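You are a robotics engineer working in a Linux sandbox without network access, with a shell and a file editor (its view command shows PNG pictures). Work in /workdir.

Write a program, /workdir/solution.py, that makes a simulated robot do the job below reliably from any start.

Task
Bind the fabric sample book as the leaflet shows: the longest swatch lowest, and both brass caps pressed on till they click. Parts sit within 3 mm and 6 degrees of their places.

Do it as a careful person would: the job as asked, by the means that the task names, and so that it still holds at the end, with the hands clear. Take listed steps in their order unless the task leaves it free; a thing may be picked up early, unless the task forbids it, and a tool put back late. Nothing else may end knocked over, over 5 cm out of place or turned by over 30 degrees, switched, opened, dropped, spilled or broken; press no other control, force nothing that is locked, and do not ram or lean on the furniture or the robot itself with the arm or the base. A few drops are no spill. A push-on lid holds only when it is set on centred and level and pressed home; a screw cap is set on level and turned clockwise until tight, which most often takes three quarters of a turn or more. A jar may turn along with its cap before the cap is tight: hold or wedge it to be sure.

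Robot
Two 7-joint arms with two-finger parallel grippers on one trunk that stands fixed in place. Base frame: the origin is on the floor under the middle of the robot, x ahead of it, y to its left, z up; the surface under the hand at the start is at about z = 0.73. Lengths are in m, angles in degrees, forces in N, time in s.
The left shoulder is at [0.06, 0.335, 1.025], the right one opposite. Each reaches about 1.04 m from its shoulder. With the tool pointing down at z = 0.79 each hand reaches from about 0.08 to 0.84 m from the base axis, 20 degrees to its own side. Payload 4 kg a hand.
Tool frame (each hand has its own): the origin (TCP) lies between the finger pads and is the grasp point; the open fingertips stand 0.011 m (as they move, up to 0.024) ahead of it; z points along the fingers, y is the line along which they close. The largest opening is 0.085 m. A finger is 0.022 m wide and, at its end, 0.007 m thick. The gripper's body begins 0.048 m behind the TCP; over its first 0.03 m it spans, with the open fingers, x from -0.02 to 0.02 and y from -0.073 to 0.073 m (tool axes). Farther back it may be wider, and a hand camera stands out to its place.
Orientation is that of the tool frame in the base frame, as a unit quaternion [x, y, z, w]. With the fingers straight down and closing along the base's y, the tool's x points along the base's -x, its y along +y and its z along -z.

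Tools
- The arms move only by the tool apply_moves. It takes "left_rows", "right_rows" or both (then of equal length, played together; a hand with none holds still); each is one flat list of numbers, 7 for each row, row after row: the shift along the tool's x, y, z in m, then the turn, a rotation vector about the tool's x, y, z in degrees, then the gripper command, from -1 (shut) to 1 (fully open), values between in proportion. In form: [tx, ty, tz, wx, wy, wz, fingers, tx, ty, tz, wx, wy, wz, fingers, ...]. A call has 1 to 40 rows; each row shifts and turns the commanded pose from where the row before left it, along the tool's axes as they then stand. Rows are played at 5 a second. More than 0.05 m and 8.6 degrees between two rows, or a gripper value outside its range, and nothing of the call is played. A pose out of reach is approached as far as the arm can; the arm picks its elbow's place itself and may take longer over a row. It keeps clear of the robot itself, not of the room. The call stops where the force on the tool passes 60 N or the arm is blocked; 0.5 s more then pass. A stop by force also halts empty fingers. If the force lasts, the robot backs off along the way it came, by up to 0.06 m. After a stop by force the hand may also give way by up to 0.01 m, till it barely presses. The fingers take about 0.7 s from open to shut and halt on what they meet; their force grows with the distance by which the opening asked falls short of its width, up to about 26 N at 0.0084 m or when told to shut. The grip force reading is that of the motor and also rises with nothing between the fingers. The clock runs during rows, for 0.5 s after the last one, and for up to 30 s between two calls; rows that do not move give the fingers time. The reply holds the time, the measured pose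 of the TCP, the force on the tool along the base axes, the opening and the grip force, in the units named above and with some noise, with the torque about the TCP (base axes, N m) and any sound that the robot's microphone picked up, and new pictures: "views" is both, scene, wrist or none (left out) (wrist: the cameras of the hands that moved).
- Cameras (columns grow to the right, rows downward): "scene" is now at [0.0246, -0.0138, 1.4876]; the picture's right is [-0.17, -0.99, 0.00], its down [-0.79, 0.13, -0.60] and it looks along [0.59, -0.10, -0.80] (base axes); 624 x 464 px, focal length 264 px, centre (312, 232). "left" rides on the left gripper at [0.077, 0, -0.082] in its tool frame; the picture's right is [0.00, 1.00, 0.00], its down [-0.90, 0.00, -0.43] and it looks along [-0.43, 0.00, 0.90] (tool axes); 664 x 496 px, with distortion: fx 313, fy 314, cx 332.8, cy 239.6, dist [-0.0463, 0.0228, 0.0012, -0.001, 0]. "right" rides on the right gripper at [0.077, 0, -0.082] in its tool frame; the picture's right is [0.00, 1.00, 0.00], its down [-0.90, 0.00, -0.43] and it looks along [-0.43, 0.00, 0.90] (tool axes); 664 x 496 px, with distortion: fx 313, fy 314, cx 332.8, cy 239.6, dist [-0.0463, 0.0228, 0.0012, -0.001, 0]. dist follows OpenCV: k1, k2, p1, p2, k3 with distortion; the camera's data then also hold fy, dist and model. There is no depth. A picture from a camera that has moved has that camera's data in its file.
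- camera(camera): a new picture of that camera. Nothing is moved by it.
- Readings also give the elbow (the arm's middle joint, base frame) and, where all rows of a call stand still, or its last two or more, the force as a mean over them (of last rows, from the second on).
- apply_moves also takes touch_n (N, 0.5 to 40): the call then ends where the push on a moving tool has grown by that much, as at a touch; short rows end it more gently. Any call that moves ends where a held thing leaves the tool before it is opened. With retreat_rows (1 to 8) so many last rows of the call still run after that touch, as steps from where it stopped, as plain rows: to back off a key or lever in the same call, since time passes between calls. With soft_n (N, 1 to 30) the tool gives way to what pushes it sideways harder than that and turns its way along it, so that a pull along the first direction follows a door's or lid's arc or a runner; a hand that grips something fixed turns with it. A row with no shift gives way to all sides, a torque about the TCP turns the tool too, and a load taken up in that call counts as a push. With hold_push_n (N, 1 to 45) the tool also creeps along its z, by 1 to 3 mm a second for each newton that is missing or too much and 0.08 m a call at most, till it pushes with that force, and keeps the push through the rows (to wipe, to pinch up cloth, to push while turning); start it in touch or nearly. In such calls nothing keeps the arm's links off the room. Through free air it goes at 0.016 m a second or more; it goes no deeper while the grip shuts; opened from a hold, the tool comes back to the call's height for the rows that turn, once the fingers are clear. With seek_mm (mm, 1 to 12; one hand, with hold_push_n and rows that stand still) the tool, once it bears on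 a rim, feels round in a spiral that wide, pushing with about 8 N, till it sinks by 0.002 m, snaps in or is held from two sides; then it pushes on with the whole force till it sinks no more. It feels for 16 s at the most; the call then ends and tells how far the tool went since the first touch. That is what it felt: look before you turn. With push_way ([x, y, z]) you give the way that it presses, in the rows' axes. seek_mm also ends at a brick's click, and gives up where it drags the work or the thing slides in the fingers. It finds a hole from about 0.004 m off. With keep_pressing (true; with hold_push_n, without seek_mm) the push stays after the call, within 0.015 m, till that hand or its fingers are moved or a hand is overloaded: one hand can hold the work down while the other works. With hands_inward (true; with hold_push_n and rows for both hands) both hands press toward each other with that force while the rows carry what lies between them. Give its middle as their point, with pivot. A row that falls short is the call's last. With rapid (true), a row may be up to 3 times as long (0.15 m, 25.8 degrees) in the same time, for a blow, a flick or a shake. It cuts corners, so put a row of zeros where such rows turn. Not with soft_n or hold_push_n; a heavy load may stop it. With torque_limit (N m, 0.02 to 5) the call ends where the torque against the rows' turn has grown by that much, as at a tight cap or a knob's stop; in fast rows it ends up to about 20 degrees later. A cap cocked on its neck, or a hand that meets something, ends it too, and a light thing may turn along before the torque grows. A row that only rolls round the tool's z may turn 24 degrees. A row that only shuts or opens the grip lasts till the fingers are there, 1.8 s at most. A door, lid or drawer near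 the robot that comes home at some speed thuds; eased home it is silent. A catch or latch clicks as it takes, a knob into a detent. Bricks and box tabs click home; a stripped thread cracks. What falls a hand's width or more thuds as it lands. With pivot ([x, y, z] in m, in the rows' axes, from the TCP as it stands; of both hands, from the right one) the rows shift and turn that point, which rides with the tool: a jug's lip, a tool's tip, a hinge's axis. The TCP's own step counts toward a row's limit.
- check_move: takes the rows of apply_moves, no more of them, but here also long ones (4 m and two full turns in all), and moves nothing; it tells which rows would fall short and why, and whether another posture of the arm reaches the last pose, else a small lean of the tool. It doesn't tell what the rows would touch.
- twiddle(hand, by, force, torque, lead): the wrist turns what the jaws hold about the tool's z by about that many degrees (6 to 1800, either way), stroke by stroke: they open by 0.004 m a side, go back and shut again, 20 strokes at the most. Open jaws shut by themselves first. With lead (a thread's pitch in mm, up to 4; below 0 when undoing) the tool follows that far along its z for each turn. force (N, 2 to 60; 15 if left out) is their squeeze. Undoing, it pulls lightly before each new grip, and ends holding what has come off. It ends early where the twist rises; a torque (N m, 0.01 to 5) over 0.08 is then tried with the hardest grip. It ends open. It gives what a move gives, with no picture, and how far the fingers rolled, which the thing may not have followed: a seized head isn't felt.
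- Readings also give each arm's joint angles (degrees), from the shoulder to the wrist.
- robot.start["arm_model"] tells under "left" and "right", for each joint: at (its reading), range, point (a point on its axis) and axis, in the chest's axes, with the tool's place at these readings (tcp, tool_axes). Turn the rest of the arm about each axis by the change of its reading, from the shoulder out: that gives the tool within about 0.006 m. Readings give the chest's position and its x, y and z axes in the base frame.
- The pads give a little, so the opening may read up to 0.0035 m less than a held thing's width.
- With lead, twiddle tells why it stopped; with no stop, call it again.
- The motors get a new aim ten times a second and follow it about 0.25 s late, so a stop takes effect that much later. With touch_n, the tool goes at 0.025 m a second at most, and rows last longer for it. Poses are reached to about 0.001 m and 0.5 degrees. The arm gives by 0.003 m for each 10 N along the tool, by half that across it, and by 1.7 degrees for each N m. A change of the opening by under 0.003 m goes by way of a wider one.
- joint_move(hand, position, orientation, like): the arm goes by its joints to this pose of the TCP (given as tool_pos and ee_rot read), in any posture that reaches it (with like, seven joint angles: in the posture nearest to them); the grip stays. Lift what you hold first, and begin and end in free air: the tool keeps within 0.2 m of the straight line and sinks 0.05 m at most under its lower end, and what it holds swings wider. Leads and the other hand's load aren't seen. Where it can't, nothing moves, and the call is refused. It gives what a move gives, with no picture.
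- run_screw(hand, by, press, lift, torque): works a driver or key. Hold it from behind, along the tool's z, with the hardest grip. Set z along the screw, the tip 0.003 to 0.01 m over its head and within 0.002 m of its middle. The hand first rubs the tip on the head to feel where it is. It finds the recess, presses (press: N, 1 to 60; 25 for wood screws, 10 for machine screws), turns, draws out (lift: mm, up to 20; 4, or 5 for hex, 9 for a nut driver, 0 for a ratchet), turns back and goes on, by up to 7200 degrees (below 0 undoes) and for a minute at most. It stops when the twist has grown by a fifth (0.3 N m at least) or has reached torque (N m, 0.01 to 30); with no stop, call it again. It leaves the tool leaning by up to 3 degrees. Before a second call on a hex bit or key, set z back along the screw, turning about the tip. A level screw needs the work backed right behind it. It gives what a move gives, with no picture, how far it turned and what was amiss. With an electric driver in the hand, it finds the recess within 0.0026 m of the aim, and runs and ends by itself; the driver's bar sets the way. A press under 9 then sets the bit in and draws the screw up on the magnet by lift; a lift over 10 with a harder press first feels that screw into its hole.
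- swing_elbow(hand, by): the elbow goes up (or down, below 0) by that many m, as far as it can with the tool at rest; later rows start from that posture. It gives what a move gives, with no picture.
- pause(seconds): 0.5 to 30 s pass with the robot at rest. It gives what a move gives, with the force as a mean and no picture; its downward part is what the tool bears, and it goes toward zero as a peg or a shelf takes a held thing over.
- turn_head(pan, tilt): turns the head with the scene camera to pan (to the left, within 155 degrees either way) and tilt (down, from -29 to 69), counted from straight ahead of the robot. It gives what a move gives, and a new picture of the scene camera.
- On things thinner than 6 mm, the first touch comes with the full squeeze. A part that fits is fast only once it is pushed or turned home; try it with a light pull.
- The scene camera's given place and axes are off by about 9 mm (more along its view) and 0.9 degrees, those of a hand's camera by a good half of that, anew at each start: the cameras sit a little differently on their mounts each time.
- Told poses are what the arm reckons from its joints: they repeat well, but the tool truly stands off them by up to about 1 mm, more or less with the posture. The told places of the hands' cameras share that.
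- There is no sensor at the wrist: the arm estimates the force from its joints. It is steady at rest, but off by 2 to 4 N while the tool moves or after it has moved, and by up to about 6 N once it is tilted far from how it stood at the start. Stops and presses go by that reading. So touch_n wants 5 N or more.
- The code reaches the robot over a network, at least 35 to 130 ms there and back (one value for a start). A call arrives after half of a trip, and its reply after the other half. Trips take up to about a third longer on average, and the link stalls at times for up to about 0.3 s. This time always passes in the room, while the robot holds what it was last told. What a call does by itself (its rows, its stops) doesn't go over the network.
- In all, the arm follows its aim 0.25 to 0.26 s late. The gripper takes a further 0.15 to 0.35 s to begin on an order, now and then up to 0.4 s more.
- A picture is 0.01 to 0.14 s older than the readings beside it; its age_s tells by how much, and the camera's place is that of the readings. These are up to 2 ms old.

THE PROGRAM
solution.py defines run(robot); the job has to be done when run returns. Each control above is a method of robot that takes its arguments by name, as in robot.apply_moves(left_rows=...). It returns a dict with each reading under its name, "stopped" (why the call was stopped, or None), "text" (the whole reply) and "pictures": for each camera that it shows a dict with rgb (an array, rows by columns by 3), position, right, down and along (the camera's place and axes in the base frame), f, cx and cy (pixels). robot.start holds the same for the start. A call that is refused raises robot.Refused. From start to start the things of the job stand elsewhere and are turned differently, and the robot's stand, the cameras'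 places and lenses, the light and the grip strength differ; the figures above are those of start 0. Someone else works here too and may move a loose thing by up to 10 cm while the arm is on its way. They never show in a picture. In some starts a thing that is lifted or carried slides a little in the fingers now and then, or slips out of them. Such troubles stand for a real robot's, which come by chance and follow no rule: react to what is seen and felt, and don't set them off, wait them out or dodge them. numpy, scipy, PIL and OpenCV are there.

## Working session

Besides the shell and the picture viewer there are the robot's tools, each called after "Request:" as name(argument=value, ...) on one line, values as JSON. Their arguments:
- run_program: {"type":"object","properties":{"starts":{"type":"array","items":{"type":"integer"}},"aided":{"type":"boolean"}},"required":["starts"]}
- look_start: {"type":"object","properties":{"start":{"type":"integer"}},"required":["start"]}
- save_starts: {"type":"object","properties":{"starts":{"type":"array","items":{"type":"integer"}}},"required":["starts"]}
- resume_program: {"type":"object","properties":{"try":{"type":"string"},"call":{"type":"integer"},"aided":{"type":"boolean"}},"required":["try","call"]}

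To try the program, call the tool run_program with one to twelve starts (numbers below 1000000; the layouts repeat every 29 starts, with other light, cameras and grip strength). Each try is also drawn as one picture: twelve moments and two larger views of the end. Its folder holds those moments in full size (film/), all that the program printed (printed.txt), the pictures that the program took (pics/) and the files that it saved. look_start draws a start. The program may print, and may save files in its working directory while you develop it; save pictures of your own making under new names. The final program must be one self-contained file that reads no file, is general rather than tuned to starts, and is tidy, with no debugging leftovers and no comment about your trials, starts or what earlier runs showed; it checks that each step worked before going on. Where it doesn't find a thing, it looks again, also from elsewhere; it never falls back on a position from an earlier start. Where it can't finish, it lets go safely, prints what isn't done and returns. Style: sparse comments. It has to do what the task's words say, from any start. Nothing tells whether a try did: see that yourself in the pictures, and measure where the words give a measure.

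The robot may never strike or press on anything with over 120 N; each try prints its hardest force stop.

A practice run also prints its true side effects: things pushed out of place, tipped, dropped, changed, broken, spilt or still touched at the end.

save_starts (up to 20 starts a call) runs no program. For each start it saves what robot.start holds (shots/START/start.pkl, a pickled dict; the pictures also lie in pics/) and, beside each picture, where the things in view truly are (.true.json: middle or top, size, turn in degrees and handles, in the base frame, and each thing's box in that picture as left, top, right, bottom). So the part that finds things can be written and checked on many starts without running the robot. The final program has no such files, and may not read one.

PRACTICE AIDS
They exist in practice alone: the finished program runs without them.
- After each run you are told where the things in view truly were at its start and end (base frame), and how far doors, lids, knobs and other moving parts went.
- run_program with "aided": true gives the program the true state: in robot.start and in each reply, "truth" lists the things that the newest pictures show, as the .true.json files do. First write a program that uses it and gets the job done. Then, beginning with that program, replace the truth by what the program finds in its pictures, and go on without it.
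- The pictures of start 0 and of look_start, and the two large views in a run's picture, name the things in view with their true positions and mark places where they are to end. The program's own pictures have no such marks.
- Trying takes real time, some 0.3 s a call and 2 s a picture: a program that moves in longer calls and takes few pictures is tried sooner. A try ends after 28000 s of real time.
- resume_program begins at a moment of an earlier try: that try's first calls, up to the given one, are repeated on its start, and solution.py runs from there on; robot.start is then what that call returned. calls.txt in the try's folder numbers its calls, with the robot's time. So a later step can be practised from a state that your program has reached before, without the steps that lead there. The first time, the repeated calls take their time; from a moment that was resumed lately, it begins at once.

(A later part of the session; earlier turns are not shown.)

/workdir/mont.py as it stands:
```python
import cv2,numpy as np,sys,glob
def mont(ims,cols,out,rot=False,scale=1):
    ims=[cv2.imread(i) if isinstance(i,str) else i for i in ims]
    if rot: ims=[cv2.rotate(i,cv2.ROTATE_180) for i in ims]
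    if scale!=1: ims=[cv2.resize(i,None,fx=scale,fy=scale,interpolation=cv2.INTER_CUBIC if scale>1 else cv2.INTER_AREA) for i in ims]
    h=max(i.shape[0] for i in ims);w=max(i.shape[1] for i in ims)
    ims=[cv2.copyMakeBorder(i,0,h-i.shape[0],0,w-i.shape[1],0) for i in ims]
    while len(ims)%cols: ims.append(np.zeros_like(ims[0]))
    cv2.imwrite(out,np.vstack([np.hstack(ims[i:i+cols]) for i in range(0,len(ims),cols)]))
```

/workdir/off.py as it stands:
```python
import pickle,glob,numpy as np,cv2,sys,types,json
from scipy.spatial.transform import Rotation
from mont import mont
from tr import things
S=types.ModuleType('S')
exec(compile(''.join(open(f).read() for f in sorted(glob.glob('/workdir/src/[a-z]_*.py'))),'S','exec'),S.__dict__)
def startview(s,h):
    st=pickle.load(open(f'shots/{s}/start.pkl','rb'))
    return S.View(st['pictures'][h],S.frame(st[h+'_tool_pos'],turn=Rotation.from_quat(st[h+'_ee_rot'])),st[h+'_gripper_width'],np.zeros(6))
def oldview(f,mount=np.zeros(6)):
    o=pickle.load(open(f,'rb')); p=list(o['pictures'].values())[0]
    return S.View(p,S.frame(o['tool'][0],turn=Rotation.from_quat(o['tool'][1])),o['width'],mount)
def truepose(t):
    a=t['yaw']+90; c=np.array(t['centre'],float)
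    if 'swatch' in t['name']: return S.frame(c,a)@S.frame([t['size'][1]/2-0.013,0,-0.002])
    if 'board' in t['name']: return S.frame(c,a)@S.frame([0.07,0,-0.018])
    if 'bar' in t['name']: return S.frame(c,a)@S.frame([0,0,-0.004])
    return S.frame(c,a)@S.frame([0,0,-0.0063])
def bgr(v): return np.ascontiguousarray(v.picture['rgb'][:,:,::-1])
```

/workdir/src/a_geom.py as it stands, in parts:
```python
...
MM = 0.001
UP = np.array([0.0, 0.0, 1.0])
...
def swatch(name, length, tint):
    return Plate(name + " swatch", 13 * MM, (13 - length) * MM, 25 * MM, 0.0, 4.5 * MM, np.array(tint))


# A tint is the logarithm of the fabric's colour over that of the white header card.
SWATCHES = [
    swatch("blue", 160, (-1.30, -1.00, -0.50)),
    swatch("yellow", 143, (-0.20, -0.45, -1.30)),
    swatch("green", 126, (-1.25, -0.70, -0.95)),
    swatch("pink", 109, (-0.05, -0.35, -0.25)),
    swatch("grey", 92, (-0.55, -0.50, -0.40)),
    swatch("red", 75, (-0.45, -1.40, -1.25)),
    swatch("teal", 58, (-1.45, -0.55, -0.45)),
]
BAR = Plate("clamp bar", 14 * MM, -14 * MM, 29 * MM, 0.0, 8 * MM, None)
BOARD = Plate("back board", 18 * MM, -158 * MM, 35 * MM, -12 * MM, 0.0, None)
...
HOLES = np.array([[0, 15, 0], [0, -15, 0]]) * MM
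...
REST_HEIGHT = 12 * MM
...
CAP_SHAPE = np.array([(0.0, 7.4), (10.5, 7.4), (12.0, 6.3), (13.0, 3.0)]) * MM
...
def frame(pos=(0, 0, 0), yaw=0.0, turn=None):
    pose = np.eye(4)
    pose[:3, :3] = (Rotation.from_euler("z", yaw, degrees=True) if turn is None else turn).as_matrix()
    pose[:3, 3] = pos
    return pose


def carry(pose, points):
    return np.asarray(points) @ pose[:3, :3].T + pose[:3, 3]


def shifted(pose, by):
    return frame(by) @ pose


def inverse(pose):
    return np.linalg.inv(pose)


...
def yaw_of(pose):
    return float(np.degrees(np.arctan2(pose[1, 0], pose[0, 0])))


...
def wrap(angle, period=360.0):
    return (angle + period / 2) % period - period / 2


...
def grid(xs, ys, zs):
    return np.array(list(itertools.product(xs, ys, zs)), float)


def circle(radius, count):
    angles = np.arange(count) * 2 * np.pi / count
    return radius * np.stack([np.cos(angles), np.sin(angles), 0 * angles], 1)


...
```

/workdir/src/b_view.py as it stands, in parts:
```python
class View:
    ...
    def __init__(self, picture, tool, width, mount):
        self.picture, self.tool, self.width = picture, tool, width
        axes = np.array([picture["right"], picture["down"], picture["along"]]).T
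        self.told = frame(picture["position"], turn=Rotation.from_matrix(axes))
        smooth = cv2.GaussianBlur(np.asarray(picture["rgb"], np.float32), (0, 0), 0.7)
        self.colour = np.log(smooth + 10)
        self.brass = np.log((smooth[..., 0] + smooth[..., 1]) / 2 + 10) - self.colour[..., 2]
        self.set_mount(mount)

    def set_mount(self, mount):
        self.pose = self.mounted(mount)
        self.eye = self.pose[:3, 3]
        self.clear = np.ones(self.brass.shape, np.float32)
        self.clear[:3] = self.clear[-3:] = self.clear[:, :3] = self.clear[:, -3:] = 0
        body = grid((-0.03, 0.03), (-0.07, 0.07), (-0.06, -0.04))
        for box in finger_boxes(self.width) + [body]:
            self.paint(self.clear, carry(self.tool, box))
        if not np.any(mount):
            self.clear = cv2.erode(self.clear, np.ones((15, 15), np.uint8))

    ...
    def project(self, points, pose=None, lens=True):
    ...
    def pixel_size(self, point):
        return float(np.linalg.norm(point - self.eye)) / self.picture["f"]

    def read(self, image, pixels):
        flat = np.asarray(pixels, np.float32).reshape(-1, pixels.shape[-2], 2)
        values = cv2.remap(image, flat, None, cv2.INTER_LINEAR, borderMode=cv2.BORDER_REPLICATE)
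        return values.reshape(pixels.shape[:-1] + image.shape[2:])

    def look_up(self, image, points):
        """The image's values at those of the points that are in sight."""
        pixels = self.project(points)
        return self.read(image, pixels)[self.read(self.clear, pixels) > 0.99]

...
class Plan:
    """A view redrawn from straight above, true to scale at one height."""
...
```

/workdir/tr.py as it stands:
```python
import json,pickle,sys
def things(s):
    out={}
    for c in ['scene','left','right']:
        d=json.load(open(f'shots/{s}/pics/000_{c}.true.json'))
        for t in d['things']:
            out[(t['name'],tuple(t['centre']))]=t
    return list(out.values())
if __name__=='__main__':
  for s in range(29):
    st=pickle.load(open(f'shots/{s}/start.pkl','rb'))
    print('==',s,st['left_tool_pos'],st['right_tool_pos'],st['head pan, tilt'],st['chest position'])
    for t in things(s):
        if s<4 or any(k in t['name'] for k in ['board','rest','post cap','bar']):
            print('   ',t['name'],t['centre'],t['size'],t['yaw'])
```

View /workdir/v/a.png

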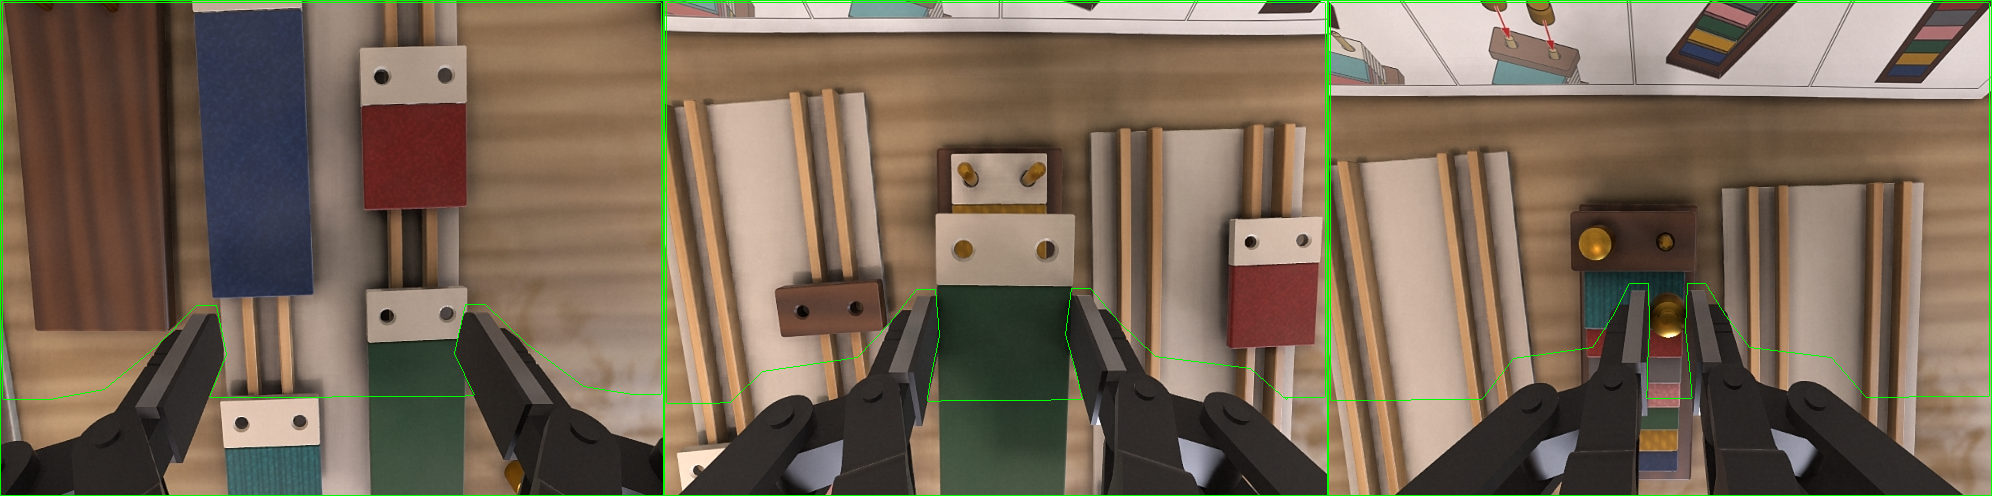

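```bash
cd /workdir; python3 - <<'E'
import re
s=open('src/b_view.py').read()
s=s.replace("body = grid((-0.03, 0.03), (-0.07, 0.07), (-0.06, -0.04))","body = grid((-0.02, 0.02), (-0.073, 0.073), (-0.075, -0.046))")
s=s.replace("""        smooth = cv2.GaussianBlur(np.asarray(picture["rgb"], np.float32), (0, 0), 0.7)
        self.colour = np.log(smooth + 10)
        self.brass = np.log((smooth[..., 0] + smooth[..., 1]) / 2 + 10) - self.colour[..., 2]
""","""        self.rgb = cv2.GaussianBlur(np.asarray(picture["rgb"], np.float32), (0, 0), 0.7)
        self.colour = np.log(self.rgb + 10)
        self.brass = self.colour[..., 1] - self.colour[..., 2]
""")
open('src/b_view.py','w').write(s)
E
cat > src/c_fit.py <<'E'
# An outline is a function of (pose, view). It gives points in the part's frame and the outward
# directions there in the picture, and whether the edge is one of brass.
def plate_outline(plate, holes=False):
    corners = np.array([(plate.front, -plate.half), (plate.front, plate.half),
                        (plate.back, plate.half), (plate.back, -plate.half)])

    def line(start, end, z):
        length = np.linalg.norm(end - start)
        along = (end - start) / length
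        steps = np.linspace(3 * MM, length - 3 * MM, int(np.clip(length / (3 * MM), 8, 28)))[:, None]
        return np.c_[start + steps * along, np.full(len(steps), z)], np.tile([*along, 0], (len(steps), 1))

    def outline(pose, view):
        eye, pieces = carry(inverse(pose), view.eye), []
        for start, end in zip(corners, np.roll(corners, -1, 0)):
            facing = (eye[:2] - start) @ [end[1] - start[1], start[0] - end[0]] > 0
            pieces.append(line(start, end, plate.low if facing else plate.high))
        if plate.tint is not None:
            pieces.append(line(np.array([-HEADER, plate.half]), np.array([-HEADER, -plate.half]), plate.high))
        for hole in HOLES if holes else []:
            rim = circle(1.0, 12)
            pieces.append((hole + HOLE_RADIUS * rim + UP * plate.high / 2, np.cross(UP, rim)))
        points, along = (np.vstack(part) for part in zip(*pieces))
        step = view.project(carry(pose, points + MM * along)) - view.project(carry(pose, points))
        return points, np.c_[-step[:, 1], step[:, 0]] / np.linalg.norm(step, axis=1)[:, None], False

    return outline


def brass_outline(shape, at=(0, 0, 0)):
    surface = np.vstack([circle(radius, 48) + UP * z for z, radius in shape]) + at
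    directions = circle(1.0, 32)[:, :2]

    def outline(pose, view):
        outermost = np.argmax(view.project(carry(pose, surface)) @ directions.T, 0)
        return surface[outermost], directions, True

    return outline


def post_outline(hole):
    whole = brass_outline(POST_SHAPE, hole)

    def outline(pose, view):
        points, normals, _ = whole(pose, view)
        foot, top = view.project(carry(pose, hole + np.outer(POST_SHAPE[:2, 0], UP)))
        keep = normals @ (top - foot) > -0.3 * np.linalg.norm(top - foot)
        return points[keep], normals[keep], True

    return outline


def seek_edges(view, pose, outline, reach):
    """Looks across the outline for edges. Gives the points, normals, edge pixels and their strengths."""
    points, normals, brass = outline(pose, view)
    world = carry(pose, points)
    pixels = view.project(world)
    seen = view.read(view.clear, pixels) > 0.99
    if not seen.any():
        return points[:0], normals[:0], pixels[:0], np.zeros(0)
    points, normals, pixels = points[seen], normals[seen], pixels[seen]
    span = max(reach / view.pixel_size(world[seen].mean(0)), 2.0)
    steps = np.arange(-int(2 * span) - 3, int(2 * span) + 4) / 2
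    lines = pixels[:, None] + steps[None, :, None] * normals[:, None]
    sideways = normals[:, None, ::-1] * [1, -1]
    profile = np.mean([view.read(view.brass if brass else view.rgb, lines + k * sideways) for k in (-1, 0, 1)], 0)
    fall = profile[:, :-4] - profile[:, 4:]
    if brass:
        change = np.maximum(fall, 0)
        level = np.ones(len(points))
    else:
        change = np.linalg.norm(fall, axis=2)
        level = np.linalg.norm(profile, axis=2).mean(1) + 25
    steps = steps[2:-2]
    inner = change[:, 1:-1]
    peaks = np.where((inner >= change[:, :-2]) & (inner >= change[:, 2:]), inner, 0)
    best = np.argmax(peaks * np.exp(-0.5 * (steps[1:-1] / span) ** 2), 1)
    rows = np.arange(len(points))
    before, at, after = (change[rows, best + k] for k in range(3))
    offset = steps[best + 1] + np.clip(0.25 * (before - after) / np.minimum(before - 2 * at + after, -1e-6), -0.5, 0.5)
    strength = np.clip((peaks[rows, best] / level - 0.04) / 0.08, 0, 1)
    return points, normals, pixels + offset[:, None] * normals, strength


def nudged(pose, change):
    moved = pose.copy()
    moved[:3, :3] = Rotation.from_rotvec(change[3:]).as_matrix() @ pose[:3, :3]
    moved[:3, 3] += change[:3]
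    return moved


def slack(level, height, tilt, yaw):
    """How far a guessed pose may be off, in mm and degrees."""
    return np.r_[np.array([level, level, height]) * MM, np.radians([tilt, tilt, yaw])]


Fit = namedtuple("Fit", "pose score count")


def fit(outlines, guess, views, sigma, reaches=(4, 2.5, 1.5, 1)):
    """Lays the outlines on the edges in the views. The score is the share of points that lie on one."""
    change = np.zeros(6)
    for reach in reaches:
        pose = nudged(guess, change)
        found = [(view, *seek_edges(view, pose, outline, reach * MM)) for view in views for outline in outlines]
        strength = np.concatenate([item[4] for item in found])
        if len(strength) < 8:
            return Fit(guess, 0.0, 0)
        pixel = np.concatenate([np.full(len(item[4]), item[0].pixel_size(pose[:3, 3])) for item in found])

        def misses(trial, found=found):
            moved = nudged(guess, trial)
            return np.concatenate([((view.project(carry(moved, points)) - edges) * normals).sum(1)
                                   for view, points, normals, edges, _ in found])

        miss = misses(change)
        slope = np.stack([(misses(change + 1e-5 * axis) - miss) / 1e-5 for axis in np.eye(6)], 1)
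        step = np.zeros(6)
        for share in (1.0, 0.6, 0.4, 0.3, 0.3):
            scale = np.maximum(share * reach * MM / pixel, 0.6)
            weight = strength / (1 + ((miss + slope @ step) / scale) ** 2) ** 2
            step = -np.linalg.solve(slope.T @ (weight[:, None] * slope) + np.diag(sigma ** -2.0),
                                    slope.T @ (weight * miss) + change / sigma ** 2)
        change = change + step
    on_edge = np.abs(miss + slope @ step) < np.maximum(0.6 * MM / pixel, 1.0)
    return Fit(nudged(guess, change), float(np.mean(on_edge * (strength > 0.25))), len(strength))


E
cat > src/d_find.py <<'E'
def hole_pixel(view, point):
    """The middle of the dark hole near this point of a header, or None."""
    pixel, radius = view.project(point), HOLE_RADIUS / view.pixel_size(point)
    steps = np.arange(-2.0, 2.01, 0.1) * radius
    offsets = np.stack(np.meshgrid(steps, steps), -1)
    distance = np.linalg.norm(offsets, axis=2) / radius
    for _ in range(3):
        if view.read(view.clear, pixel + offsets).min() < 0.99:
            return None
        light = view.read(view.rgb, pixel + offsets).mean(2)
        white, dark = np.median(light[distance > 1.6]), np.percentile(light[distance < 1.0], 60)
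        if dark > 0.8 * white:
            return None
        weight = np.clip((0.88 * white - light) / (0.88 * white - dark), 0, 1) * (distance < 1.7)
        pixel = pixel + (weight[..., None] * offsets).sum((0, 1)) / weight.sum()
    return pixel


def fabric_tint(view, pose):
    """The fabric's tint, if an even white card and an even cloth lie where the pose says."""
    card = np.vstack([grid((-9, 9), (-20, -12, -4, 4, 12, 20), [4.5]), grid([0], (-6, 0, 6), [4.5])])
    cloth = grid(np.arange(-40, -17, 4.4), np.arange(-18, 19, 6), [4.5])
    card, cloth = (view.look_up(view.colour, carry(pose, points * MM)) for points in (card, cloth))
    if len(card) < 8 or len(cloth) < 12:
        return None
    white, colour = np.median(card, 0), np.median(cloth, 0)
    if np.percentile(np.abs(card - white).max(1), 85) > 0.25 or np.percentile(np.abs(cloth - colour).max(1), 75) > 0.3:
        return None
    return colour - white


def tint_miss(tint, plate):
    miss = tint - plate.tint
    return float(np.hypot(np.linalg.norm(miss - miss.mean()), 0.6 * miss.mean()))


def nearest_swatch(tint):
    return min(SWATCHES, key=lambda plate: tint_miss(tint, plate))


def swatch_guesses(view, table):
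    """Poses of all headers in the view: two dark holes the right way apart, with fabric to one side."""
    plan = Plan(view, table + REST_HEIGHT + 2 * MM, MM)
    light = cv2.GaussianBlur(plan.colour.mean(2), (0, 0), 1.0)
    ring = plan.ring(light, 7 * MM, 12)
    score = (1.5 * ring.min(0) - 0.5 * ring.max(0) - light) * cv2.erode(plan.clear, np.ones((11, 11), np.uint8))
    holes = []
    for point, _ in plan.peaks(score, 0.08, 9 * MM, 60):
        pixel = hole_pixel(view, point)
        if pixel is not None:
            slope = (view.project(point + MM * np.eye(3)[:2]) - view.project(point)).T
            holes.append(point + MM * np.r_[np.linalg.solve(slope, pixel - view.project(point)), 0])
    guesses = []
    for left, right in itertools.permutations(holes, 2):
        scale = np.linalg.norm(left - right) / np.linalg.norm(HOLES[0] - HOLES[1])
        if not 0.85 < scale < 1.35:
            continue
        middle = (left + right) / 2
        if abs(scale - 1) > 0.025:
            middle = view.eye + (middle - view.eye) / scale
        pose = frame(middle - UP * 2 * MM, np.degrees(np.arctan2(*(left - right)[1::-1])) - 90)
        tint = fabric_tint(view, pose)
        if tint is not None:
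            guesses.append((pose, tint))
    return guesses


def dark_rectangles(view, plate, height, most=6):
    """Poses at which the plate's outline lies on edges that are darker inside, best first."""
    cell = 1.5 * MM
    plan = Plan(view, height, cell)
    light = cv2.GaussianBlur(plan.colour[..., 1], (0, 0), 0.7)
    clear = cv2.erode(plan.clear, np.ones((5, 5), np.uint8)).astype(np.float32)
    slopes = [cv2.Sobel(light, cv2.CV_32F, *order, scale=0.25) for order in ((1, 0), (0, 1))]
    length, width = (plate.front - plate.back) / cell, 2 * plate.half / cell
    size = light.shape[::-1]
    best, best_yaw = np.zeros_like(light), np.zeros_like(light)
    for yaw in np.arange(0, 180, 2.0 if plate is BOARD else 5.0):
        turn = cv2.getRotationMatrix2D((size[0] / 2, size[1] / 2), yaw, 1.0)
        cos, sin = np.cos(np.radians(yaw)), np.sin(np.radians(yaw))
        seen = cv2.warpAffine(clear, turn, size)
        sides = []
        for slope, axis, half, box in ((cos * slopes[0] + sin * slopes[1], 1, length / 2, (1, int(width - 3) | 1)),
                                       (cos * slopes[1] - sin * slopes[0], 0, width / 2, (int(length - 3) | 1, 1))):
            slope = cv2.warpAffine(slope.astype(np.float32), turn, size)
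            for sign in (1, -1):
                edge = np.clip(sign * slope / 0.15, -0.5, 1) * seen + 0.25 * (1 - seen)
                edge = cv2.dilate(cv2.blur(edge, box), np.ones((3, 3), np.uint8))
                sides.append(np.roll(edge, -sign * int(round(half)), axis))
        score = cv2.warpAffine(0.6 * np.mean(sides, 0) + 0.4 * np.min(sides, 0), turn, size, flags=cv2.WARP_INVERSE_MAP)
        best_yaw[score > best] = yaw
        best = np.maximum(best, score)
    poses = []
    for point, _ in plan.peaks(cv2.GaussianBlur(best, (0, 0), 0.8), 0.3, 15 * MM, most):
        column, row = np.round((point[:2] - plan.corner) / cell).astype(int)
        poses.append(frame(point - UP * plate.high, best_yaw[row, column]))
    return poses


def walnut_share(view, pose, plate):
    """The share of the plate's rim that has the dull red-brown of the board and the bar."""
    rim = grid(np.linspace(plate.back + 4 * MM, plate.front - 4 * MM, 9), (4 * MM - plate.half, plate.half - 4 * MM), [plate.high])
    colour = view.look_up(view.colour, carry(pose, rim))
    if len(colour) < 4:
        return 0.0
    red, yellow = colour[:, 0] - colour[:, 1], colour[:, 1] - colour[:, 2]
    return float(np.mean((red - yellow > 0.07) & (red > 0.12) & (red < 0.75)))


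def brass_at(view, points):
    values = view.look_up(view.brass, np.atleast_2d(points))
    return float(np.median(values)) if len(values) else None


def cap_guesses(view, table):
    """Places of brass blobs of a cap's size that stand free."""
    plan = Plan(view, table + 8 * MM, 1.5 * MM)
    core = cv2.GaussianBlur(plan.brass, (0, 0), 2.0)
    around = np.sort(plan.ring(cv2.GaussianBlur(plan.brass, (0, 0), 1.0), 15 * MM, 16), 0)[-3]
    score = (core - around) * cv2.erode(plan.clear, np.ones((9, 9), np.uint8))
    return [(point - UP * 8 * MM, value) for point, value in plan.peaks(score, 0.2, 18 * MM, 8)]


E
cat > t2.py <<'E'
from off import *
import time
stats={}; miss=0; tot=0; t0=time.time()
for s in range(29):
    T=things(s)
    for h in ('left','right'):
        v=startview(s,h); G=S.swatch_guesses(v,0.73); used=set()
        for t in T:
            if 'swatch' not in t['name']: continue
            P=truepose(t)
            m=[i for i,(p,ti) in enumerate(G) if np.linalg.norm((p-P)[:2,3])<0.025 and abs(S.wrap(S.yaw_of(p)-S.yaw_of(P)))<15]
            vis=len(v.look_up(v.brass,S.carry(P,S.grid((-0.04,0.013),(-.03,.03),[0]))))==4
            tot+=vis
            if m: stats.setdefault(t['name'],[]).append(G[m[0]][1]); used|=set(m)
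            elif vis: miss+=1; print('miss',s,h,t['name'],np.round(v.project(P[:3,3])))
        for i,(p,ti) in enumerate(G):
            if i not in used: stats.setdefault('false',[]).append(ti)
print(miss,tot,time.time()-t0)
for k,a in stats.items():
    a=np.array(a); m=a.mean(1); c=a-m[:,None]
    print(k,len(a),np.round(np.median(a,0),2),'mean',np.round([m.min(),m.max()],2),'chroma',np.round(c.min(0),2),np.round(c.max(0),2))
E
python3 t2.py
```

```text
miss 3 left green velvet swatch [ 52. 254.]
miss 3 right yellow tweed swatch [603. 342.]
miss 11 right yellow tweed swatch [599. 350.]
miss 11 right red canvas swatch [372. 337.]
miss 12 left red canvas swatch [ 89. 335.]
miss 19 left yellow tweed swatch [324. 350.]
miss 22 right yellow tweed swatch [616. 333.]
7 302 5.623319864273071
yellow tweed swatch 39 [-0.25 -0.46 -1.06] mean [-0.71 -0.48] chroma [ 0.27  0.08 -0.56] [ 0.4   0.17 -0.36]
green velvet swatch 45 [-1.2  -0.81 -0.97] mean [-1.09 -0.78] chroma [-0.22  0.06 -0.05] [-0.03  0.19  0.04]
pink linen swatch 57 [-0.18 -0.47 -0.4 ] mean [-0.42 -0.3 ] chroma [ 0.15 -0.13 -0.09] [ 0.23 -0.11 -0.04]
grey wool swatch 48 [-0.7  -0.66 -0.58] mean [-0.75 -0.51] chroma [-0.07 -0.04 -0.01] [ 0.05 -0.01  0.09]
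red canvas swatch 43 [-0.46 -1.15 -1.13] mean [-1.04 -0.67] chroma [ 0.33 -0.27 -0.26] [ 0.53 -0.19 -0.14]
teal corduroy swatch 49 [-1.33 -0.7  -0.59] mean [-0.95 -0.78] chroma [-0.5   0.12  0.23] [-0.36  0.19  0.31]
false 152 [-0.39 -0.5  -0.62] mean [-0.86  0.76] chroma [-0.23 -0.04 -0.19] [0.17 0.08 0.19]
blue twill swatch 31 [-1.07 -0.92 -0.58] mean [-1.   -0.72] chroma [-0.26 -0.1   0.21] [-0.11 -0.05  0.31]
```

```bash
cd /workdir; python3 - <<'E'
s=open('src/a_geom.py').read()
a=s.index('SWATCHES = ['); b=s.index('BAR = ')
s=s[:a]+'''SWATCHES = [
    swatch("blue", 160, (-1.07, -0.92, -0.58)),
    swatch("yellow", 143, (-0.25, -0.46, -1.06)),
    swatch("green", 126, (-1.20, -0.81, -0.97)),
    swatch("pink", 109, (-0.18, -0.47, -0.40)),
    swatch("grey", 92, (-0.70, -0.66, -0.58)),
    swatch("red", 75, (-0.46, -1.15, -1.13)),
    swatch("teal", 58, (-1.33, -0.70, -0.59)),
]
'''+s[b:]
open('src/a_geom.py','w').write(s)
s=open('src/d_find.py').read()
s=s.replace("0.6 * miss.mean()","0.5 * miss.mean()")
open('src/d_find.py','w').write(s)
E
cat > src/e_know.py <<'E'
def is_swatch(view, pose, plate):
    tint = fabric_tint(view, pose)
    return tint is not None and nearest_swatch(tint) is plate and tint_miss(tint, plate) < 0.3


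def see_swatches(view, table):
    """All swatches in the view, as (plate, fit)."""
    found = []
    for pose, tint in swatch_guesses(view, table):
        plate = nearest_swatch(tint)
        if tint_miss(tint, plate) < 0.3:
            result = fit([plate_outline(plate, True)], pose, [view], slack(3, 5, 3, 3))
            if result.score > 0.5 and is_swatch(view, result.pose, plate):
                found.append((plate, result))
    return found


def see_bars(view, table):
    found = []
    for pose in dark_rectangles(view, BAR, table + REST_HEIGHT + BAR.high / 2):
        result = fit([plate_outline(BAR)], shifted(pose, UP * BAR.high / 2), [view], slack(3, 6, 2, 4))
        if result.score > 0.6 and result.count > 28 and walnut_share(view, result.pose, BAR) > 0.7:
            found.append(result)
    return found


def posts_seen(view, board):
    """How much more brassy than the board it is where the two posts should be; None if they are hidden."""
    ground = brass_at(view, carry(board, grid((-0.02, 0, 0.012), (-0.031, 0.031), [0])))
    posts = [brass_at(view, carry(board, hole + np.outer([42, 44, 46], UP * MM))) for hole in HOLES]
    return None if ground is None or None in posts else min(posts) - ground


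def see_boards(view, table):
    found = []
    for pose in dark_rectangles(view, BOARD, table - BOARD.low, 3):
        for turn in (0, 180):
            guess = pose @ frame(yaw=turn) @ frame((-(BOARD.front + BOARD.back) / 2, 0, 0))
            result = fit([plate_outline(BOARD)], guess, [view], slack(3, 2, 0.3, 2))
            if result.score > 0.45 and result.count > 45 and walnut_share(view, result.pose, BOARD) > 0.55:
                brass = max(posts_seen(view, result.pose @ frame(shift)) or 0 for shift in grid(*[(-0.002, 0, 0.002)] * 2, [0]))
                if brass > 0.35:
                    found.append(result)
    return found


def see_caps(view, table):
    found = []
    for point, _ in cap_guesses(view, table):
        result = fit([brass_outline(CAP_SHAPE)], frame(point), [view], slack(3, 0.5, 1, 1))
        if result.score > 0.6 and result.count > 20:
            found.append(result)
    return found


E
cat > t3.py <<'E'
from off import *
import time
from collections import Counter
C=Counter(); t0=time.time(); sc={}
for s in range(29):
    T=things(s)
    for h in ('left','right'):
        v=startview(s,h)
        F=[(p.name.split()[0],f) for p,f in S.see_swatches(v,0.73)]+[('bar',f) for f in S.see_bars(v,0.73)]+[('board',f) for f in S.see_boards(v,0.73)]+[('post cap',f) for f in S.see_caps(v,0.73)]
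        used=set()
        for t in T:
            k=t['name'].split()[0] if 'swatch' in t['name'] else ([x for x in('bar','board','post cap') if x in t['name']] or [None])[0]
            if k is None: continue
            P=truepose(t); per={'bar':180,'post cap':1}.get(k,360)
            m=[i for i,(n,f) in enumerate(F) if n==k and np.linalg.norm((f.pose-P)[:2,3])<0.025 and abs(S.wrap(S.yaw_of(f.pose)-S.yaw_of(P),per))<15]
            box={'board':S.grid((-.158,.018),(-.035,.035),[0,0.05]),'bar':S.grid((-.014,.014),(-.03,.03),[0]),'post cap':S.grid((-.014,.014),(-.014,.014),[0])}.get(k,S.grid((-0.04,0.013),(-.03,.03),[0]))
            vis=len(v.look_up(v.brass,S.carry(P,box)))==len(box)
            C[k,'vis']+=vis
            if m: used|=set(m); C[k,'ok']+=1; sc.setdefault(k,[]).append(F[m[0]][1].score)
            elif vis: print('miss',s,h,k,np.round(v.project(P[:3,3])),end='; ')
        for i,(n,f) in enumerate(F):
            if i not in used: print('FALSE',s,h,n,np.round(f.pose[:3,3],3),round(S.yaw_of(f.pose)),round(f.score,2),np.round(v.project(f.pose[:3,3])))
print(dict(C),time.time()-t0)
for k,a in sc.items(): print(k,np.round(np.percentile(a,[0,10,50]),2))
E
python3 t3.py
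```

```text
miss 0 left post cap [281. 122.]; FALSE 0 left pink [0.781 0.136 0.742] -177 0.55 [322. 345.]
miss 0 right post cap [613. 169.]; miss 0 right post cap [342. 195.]; FALSE 0 right pink [ 0.564 -0.132  0.741] -177 0.69 [442. 231.]
FALSE 0 right pink [ 0.614 -0.211  0.756] -179 0.84 [387. 267.]
FALSE 0 right pink [ 0.739 -0.204  0.742] 180 0.68 [384. 327.]
FALSE 0 right pink [0.795 0.137 0.742] -176 0.81 [572. 350.]
miss 1 right post cap [410. 134.]; FALSE 1 right pink [ 0.526 -0.199  0.742] -171 0.73 [317. 173.]
FALSE 1 right pink [0.745 0.131 0.731] -175 0.93 [529. 310.]
FALSE 1 right pink [ 0.737 -0.169  0.741] -172 0.57 [340. 311.]
miss 2 left post cap [272. 218.]; miss 2 left post cap [ 68. 137.]; FALSE 2 left pink [0.527 0.107 0.74 ] -180 0.7 [213. 164.]
miss 2 right bar [556. 269.]; miss 2 right post cap [504. 184.]; FALSE 2 right pink [ 0.52  -0.201  0.74 ] -171 0.67 [391. 203.]
FALSE 2 right pink [ 0.586 -0.266  0.742] -169 0.69 [339. 251.]
FALSE 2 right pink [ 0.699 -0.244  0.74 ] -168 0.62 [353. 318.]
FALSE 2 right pink [ 0.728 -0.161  0.74 ] -169 0.55 [406. 333.]
miss 3 left green [ 52. 254.]; miss 3 left post cap [111. 145.]; miss 3 left post cap [152. 203.]; miss 3 right yellow [603. 342.]; FALSE 3 right pink [ 0.54  -0.053  0.748] -176 0.66 [414. 191.]
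miss 4 left post cap [ 27. 264.]; FALSE 4 left pink [0.52  0.159 0.74 ] -175 0.75 [304. 173.]
FALSE 4 left pink [0.707 0.173 0.741] -174 0.64 [318. 300.]
miss 4 right post cap [291. 266.]; miss 4 right post cap [292. 300.]; FALSE 4 right pink [ 0.71  -0.15   0.742] 178 0.77 [355. 331.]
miss 5 left post cap [ 94. 178.]; miss 5 left post cap [159. 177.]; FALSE 5 left pink [0.55  0.136 0.752] -179 0.63 [295. 209.]
miss 5 right bar [533. 284.]; miss 5 right post cap [437. 181.]; miss 5 right post cap [498. 181.]; FALSE 5 right pink [ 0.537 -0.173  0.752] 179 0.74 [360. 200.]
FALSE 5 right pink [ 0.703 -0.251  0.755] -179 0.66 [296. 321.]
miss 6 left post cap [ 60. 291.]; miss 6 left post cap [206. 114.]; FALSE 6 left pink [0.729 0.22  0.76 ] 180 0.53 [318. 323.]
miss 6 right post cap [288. 320.]; miss 6 right post cap [499. 154.]; FALSE 6 right pink [ 0.536 -0.026  0.741] 180 0.66 [402. 232.]
FALSE 6 right pink [ 0.59  -0.104  0.744] 180 0.73 [343. 269.]
FALSE 6 right pink [ 0.706 -0.104  0.742] 179 0.66 [342. 333.]
miss 7 left post cap [309. 176.]; miss 7 left post cap [176. 247.]; FALSE 7 left pink [0.623 0.182 0.741] -178 0.81 [266. 278.]
miss 7 right post cap [590. 188.]; miss 7 right post cap [441. 253.]; FALSE 7 right pink [0.604 0.267 0.741] -180 0.62 [582. 271.]
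FALSE 7 right pink [ 0.571 -0.001  0.741] 174 0.63 [400. 250.]
FALSE 7 right pink [ 0.611 -0.085  0.752] 173 0.66 [338. 279.]
FALSE 7 right pink [ 0.721 -0.097  0.752] 172 0.62 [330. 340.]
FALSE 7 right pink [ 0.786 -0.025  0.742] 173 0.68 [373. 364.]
miss 8 left bar [283. 241.]; miss 8 left post cap [ 83. 293.]; miss 8 left post cap [ 44. 175.]; FALSE 8 left pink [0.664 0.079 0.74 ] -178 0.61 [334. 293.]
FALSE 8 left pink [0.477 0.07  0.732] -177 0.78 [328. 174.]
FALSE 8 left pink [ 0.496 -0.004  0.738] -175 0.72 [273. 189.]
miss 8 right bar [541. 243.]; miss 8 right post cap [308. 296.]; miss 8 right post cap [313. 173.]; FALSE 8 right pink [ 0.485 -0.188  0.726] 179 0.62 [414. 179.]
FALSE 8 right pink [ 0.535 -0.267  0.741] 179 0.8 [355. 217.]
FALSE 8 right pink [0.669 0.082 0.727] -177 0.76 [565. 292.]
FALSE 8 right pink [ 0.647 -0.268  0.74 ] 179 0.62 [352. 285.]
miss 9 left post cap [296. 208.]; miss 9 left post cap [ 61. 198.]; FALSE 9 left pink [0.56  0.116 0.739] 179 0.68 [249. 220.]
miss 9 right bar [543. 289.]; miss 9 right post cap [451. 207.]; FALSE 9 right pink [ 0.512 -0.189  0.737] -177 0.69 [387. 191.]
FALSE 9 right pink [ 0.573 -0.26   0.738] -175 0.77 [329. 237.]
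FALSE 9 right pink [ 0.683 -0.249  0.739] -174 0.73 [337. 308.]
FALSE 10 left pink [0.528 0.258 0.735] -178 0.62 [257. 143.]
FALSE 10 left bar [0.544 0.101 0.738] -2 0.68 [116. 160.]
miss 10 right post cap [351. 177.]; FALSE 10 right pink [ 0.584 -0.064  0.741] 177 0.73 [401. 227.]
FALSE 10 right pink [ 0.696 -0.067  0.74 ] 179 0.52 [390. 309.]
miss 11 left green [ 60. 291.]; miss 11 left post cap [112. 175.]; FALSE 11 left pink [0.595 0.22  0.742] -178 0.75 [309. 260.]
FALSE 11 left grey [ 0.64  -0.114  0.74 ] 3 0.77 [ 59. 290.]
FALSE 11 left pink [0.785 0.225 0.741] -178 0.51 [317. 371.]
miss 11 right yellow [599. 350.]; miss 11 right red [372. 337.]; miss 11 right bar [567. 296.]; miss 11 right post cap [329. 174.]; miss 11 right post cap [482. 141.]; FALSE 11 right pink [ 0.586 -0.037  0.747] -180 0.62 [444. 229.]
miss 12 left red [ 89. 335.]; miss 12 left bar [264. 311.]; miss 12 left post cap [189. 236.]; FALSE 12 left pink [0.772 0.228 0.742] -176 0.66 [322. 355.]
miss 12 right post cap [517. 214.]; miss 12 right post cap [326. 161.]; FALSE 12 right pink [ 0.563 -0.044  0.739] -180 0.63 [441. 206.]
FALSE 12 right pink [ 0.617 -0.121  0.742] 179 0.79 [375. 247.]
FALSE 12 right pink [ 0.732 -0.121  0.742] 178 0.74 [371. 318.]
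FALSE 12 right pink [0.77  0.224 0.752] -175 0.52 [601. 341.]
miss 13 left bar [261. 284.]; miss 13 left post cap [195. 172.]; miss 13 left post cap [178. 207.]; miss 13 right post cap [548. 115.]; miss 13 right post cap [507. 161.]; FALSE 13 right pink [ 0.593 -0.062  0.743] 179 0.77 [378. 222.]
FALSE 13 right pink [0.54  0.016 0.738] 179 0.68 [449. 177.]
FALSE 13 right pink [ 0.708 -0.062  0.741] 177 0.68 [372. 302.]
FALSE 13 right pink [0.749 0.267 0.741] 177 0.6 [601. 325.]
miss 14 left post cap [ 71. 153.]; miss 14 right post cap [490. 172.]; miss 14 right post cap [473. 142.]; FALSE 14 right pink [ 0.556 -0.124  0.74 ] -180 0.71 [369. 193.]
FALSE 14 right pink [ 0.728 -0.2    0.742] -180 0.69 [312. 304.]
FALSE 14 right pink [ 0.611 -0.201  0.741] -180 0.8 [310. 233.]
FALSE 14 right pink [ 0.772 -0.123  0.742] -179 0.58 [362. 328.]
FALSE 14 right post cap [ 0.834 -0.001  0.73 ] 0 0.82 [433. 351.]
miss 15 left post cap [ 43. 269.]; miss 15 left post cap [210. 202.]; FALSE 15 left pink [0.838 0.229 0.742] -176 0.64 [328. 374.]
miss 15 right post cap [306. 249.]; miss 15 right post cap [513. 176.]; FALSE 15 right pink [0.649 0.228 0.741] -179 0.59 [604. 257.]
FALSE 15 right pink [ 0.778 -0.111  0.752] 179 0.61 [358. 336.]
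FALSE 15 right pink [ 0.616 -0.031  0.74 ] -180 0.66 [423. 235.]
FALSE 15 right pink [ 0.662 -0.111  0.754] 179 0.7 [361. 271.]
FALSE 15 right pink [ 0.834 -0.031  0.741] -179 0.59 [405. 358.]
miss 16 left post cap [320. 115.]; FALSE 16 left pink [0.487 0.119 0.741] -180 0.62 [273. 143.]
FALSE 16 left pink [0.678 0.119 0.741] 180 0.62 [285. 291.]
FALSE 16 left pink [ 0.679 -0.143  0.741] -175 0.64 [ 95. 291.]
miss 16 right post cap [220. 162.]; FALSE 16 right pink [0.49  0.119 0.741] 179 0.62 [623. 158.]
FALSE 16 right pink [ 0.467 -0.163  0.744] -176 0.62 [374. 135.]
FALSE 16 right pink [0.681 0.115 0.741] 180 0.64 [565. 299.]
FALSE 16 right pink [ 0.682 -0.147  0.741] -176 0.55 [377. 300.]
miss 17 left post cap [201. 133.]; miss 17 left post cap [193. 169.]; FALSE 17 left pink [ 0.74  -0.108  0.731] 180 0.88 [144. 311.]
FALSE 17 left pink [0.559 0.16  0.739] -177 0.73 [315. 201.]
miss 17 right post cap [529. 140.]; miss 17 right post cap [504. 178.]; FALSE 17 right pink [ 0.731 -0.107  0.754] 180 0.55 [389. 339.]
FALSE 17 right pink [ 0.521 -0.104  0.747] 180 0.63 [406. 181.]
FALSE 17 right pink [ 0.573 -0.182  0.751] 179 0.73 [333. 229.]
FALSE 17 right pink [ 0.688 -0.182  0.751] 179 0.63 [332. 312.]
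FALSE 17 right grey [0.748 0.171 0.75 ] -179 0.67 [587. 345.]
miss 18 left post cap [189. 124.]; FALSE 18 left pink [0.622 0.21  0.75 ] -178 0.84 [266. 241.]
miss 18 right post cap [312. 234.]; miss 18 right post cap [491. 180.]; FALSE 18 right pink [ 0.636 -0.055  0.742] 176 0.89 [355. 279.]
FALSE 18 right pink [0.586 0.025 0.74 ] 177 0.65 [410. 250.]
FALSE 18 right pink [ 0.751 -0.061  0.742] 175 0.72 [349. 336.]
miss 19 left yellow [324. 350.]; miss 19 left post cap [ 31. 251.]; miss 19 left post cap [ 24. 214.]; miss 19 right bar [584. 312.]; miss 19 right post cap [322. 254.]; miss 19 right post cap [333. 210.]; FALSE 19 right grey [ 0.634 -0.119  0.74 ] -180 0.71 [386. 269.]
miss 20 left post cap [ 37. 334.]; miss 20 right post cap [315. 338.]; FALSE 20 right grey [ 0.527 -0.086  0.737] -180 0.62 [440. 188.]
FALSE 20 right pink [ 0.693 -0.16   0.74 ] 179 0.7 [370. 305.]
FALSE 20 right pink [ 0.58  -0.162  0.742] -180 0.64 [373. 232.]
miss 21 left post cap [133. 119.]; miss 21 left post cap [ 27. 319.]; miss 21 right post cap [385. 330.]; miss 22 left bar [244. 293.]; miss 22 left post cap [142. 203.]; FALSE 22 left pink [0.747 0.218 0.741] -179 0.61 [302. 348.]
miss 22 right yellow [616. 333.]; miss 22 right post cap [518. 178.]; miss 22 right post cap [309. 160.]; miss 23 left post cap [192. 186.]; miss 23 left post cap [217. 215.]; miss 23 right post cap [482. 161.]; miss 23 right post cap [498. 197.]; FALSE 23 right pink [0.602 0.209 0.74 ] -179 0.69 [604. 234.]
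FALSE 23 right pink [ 0.568 -0.1    0.739] -170 0.77 [339. 204.]
miss 24 left post cap [114.  93.]; miss 24 left post cap [146.  40.]; FALSE 24 left pink [0.492 0.117 0.741] -179 0.77 [299. 141.]
FALSE 24 left pink [0.681 0.118 0.74 ] -179 0.62 [306. 292.]
miss 24 right post cap [473. 120.]; miss 24 right post cap [523.  75.]; FALSE 24 right pink [ 0.48  -0.157  0.739] 174 0.67 [396. 154.]
FALSE 24 right pink [ 0.527 -0.238  0.741] 174 0.81 [324. 194.]
FALSE 24 right pink [ 0.64  -0.25   0.741] 174 0.66 [316. 276.]
FALSE 24 right pink [0.675 0.112 0.741] -180 0.51 [574. 297.]
FALSE 24 right bar [ 0.769 -0.201  0.74 ] 92 1.0 [350. 349.]
FALSE 24 right bar [ 0.814 -0.2    0.739] 91 0.64 [350. 369.]
miss 25 left post cap [188. 142.]; miss 25 left post cap [281. 259.]; FALSE 25 left pink [ 0.786 -0.068  0.741] 178 0.69 [ 65. 349.]
miss 25 right post cap [531. 183.]; miss 25 right post cap [562. 275.]; FALSE 25 right pink [ 0.573 -0.062  0.738] 178 0.73 [358. 241.]
FALSE 25 right pink [ 0.783 -0.068  0.74 ] 178 0.64 [351. 350.]
FALSE 25 right pink [ 0.737 -0.142  0.74 ] 179 0.67 [308. 330.]
FALSE 25 right pink [ 0.624 -0.139  0.739] 179 0.8 [307. 272.]
miss 26 right post cap [433. 198.]; miss 26 right post cap [459. 188.]; FALSE 26 right pink [ 0.783 -0.175  0.742] -176 0.55 [360. 333.]
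FALSE 26 right pink [ 0.57  -0.186  0.739] -177 0.77 [358. 211.]
FALSE 26 right pink [ 0.742 -0.254  0.74 ] -177 0.74 [312. 313.]
FALSE 26 right board [0.728 0.072 0.742] 95 0.57 [515. 305.]
miss 27 left bar [253. 280.]; miss 27 left post cap [257. 134.]; miss 27 left post cap [285. 136.]; miss 27 right bar [530. 261.]; miss 27 right post cap [602.  77.]; FALSE 27 right pink [ 0.587 -0.104  0.738] 180 0.72 [331. 211.]
FALSE 27 right pink [ 0.744 -0.029  0.739] -178 0.59 [385. 316.]
miss 28 left post cap [123. 126.]; miss 28 left post cap [280.  47.]; FALSE 28 left pink [0.507 0.112 0.739] -180 0.69 [262. 167.]
miss 28 right post cap [460. 119.]; FALSE 28 right pink [ 0.47  -0.15   0.737] 171 0.77 [349. 125.]
FALSE 28 right pink [ 0.512 -0.233  0.74 ] 173 0.77 [268. 168.]
{('board', 'vis'): 1, ('blue', 'vis'): 28, ('yellow', 'vis'): 42, ('yellow', 'ok'): 39, ('green', 'vis'): 43, ('green', 'ok'): 44, ('pink', 'vis'): 56, ('pink', 'ok'): 57, ('grey', 'vis'): 43, ('grey', 'ok'): 48, ('red', 'vis'): 43, ('red', 'ok'): 43, ('teal', 'vis'): 47, ('teal', 'ok'): 49, ('bar', 'vis'): 43, ('bar', 'ok'): 35, ('post cap', 'vis'): 95, ('board', 'ok'): 9, ('blue', 'ok'): 31, ('post cap', 'ok'): 5} 100.53660416603088
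yellow [0.73 0.82 0.95]
green [0.63 0.73 0.93]
pink [0.72 0.84 0.95]
grey [0.73 0.82 0.9 ]
red [0.71 0.76 0.89]
teal [0.77 0.8  0.89]
bar [0.7  0.75 0.91]
board [0.47 0.52 0.69]
blue [0.64 0.81 0.91]
post cap [0.69 0.7  0.75]
```

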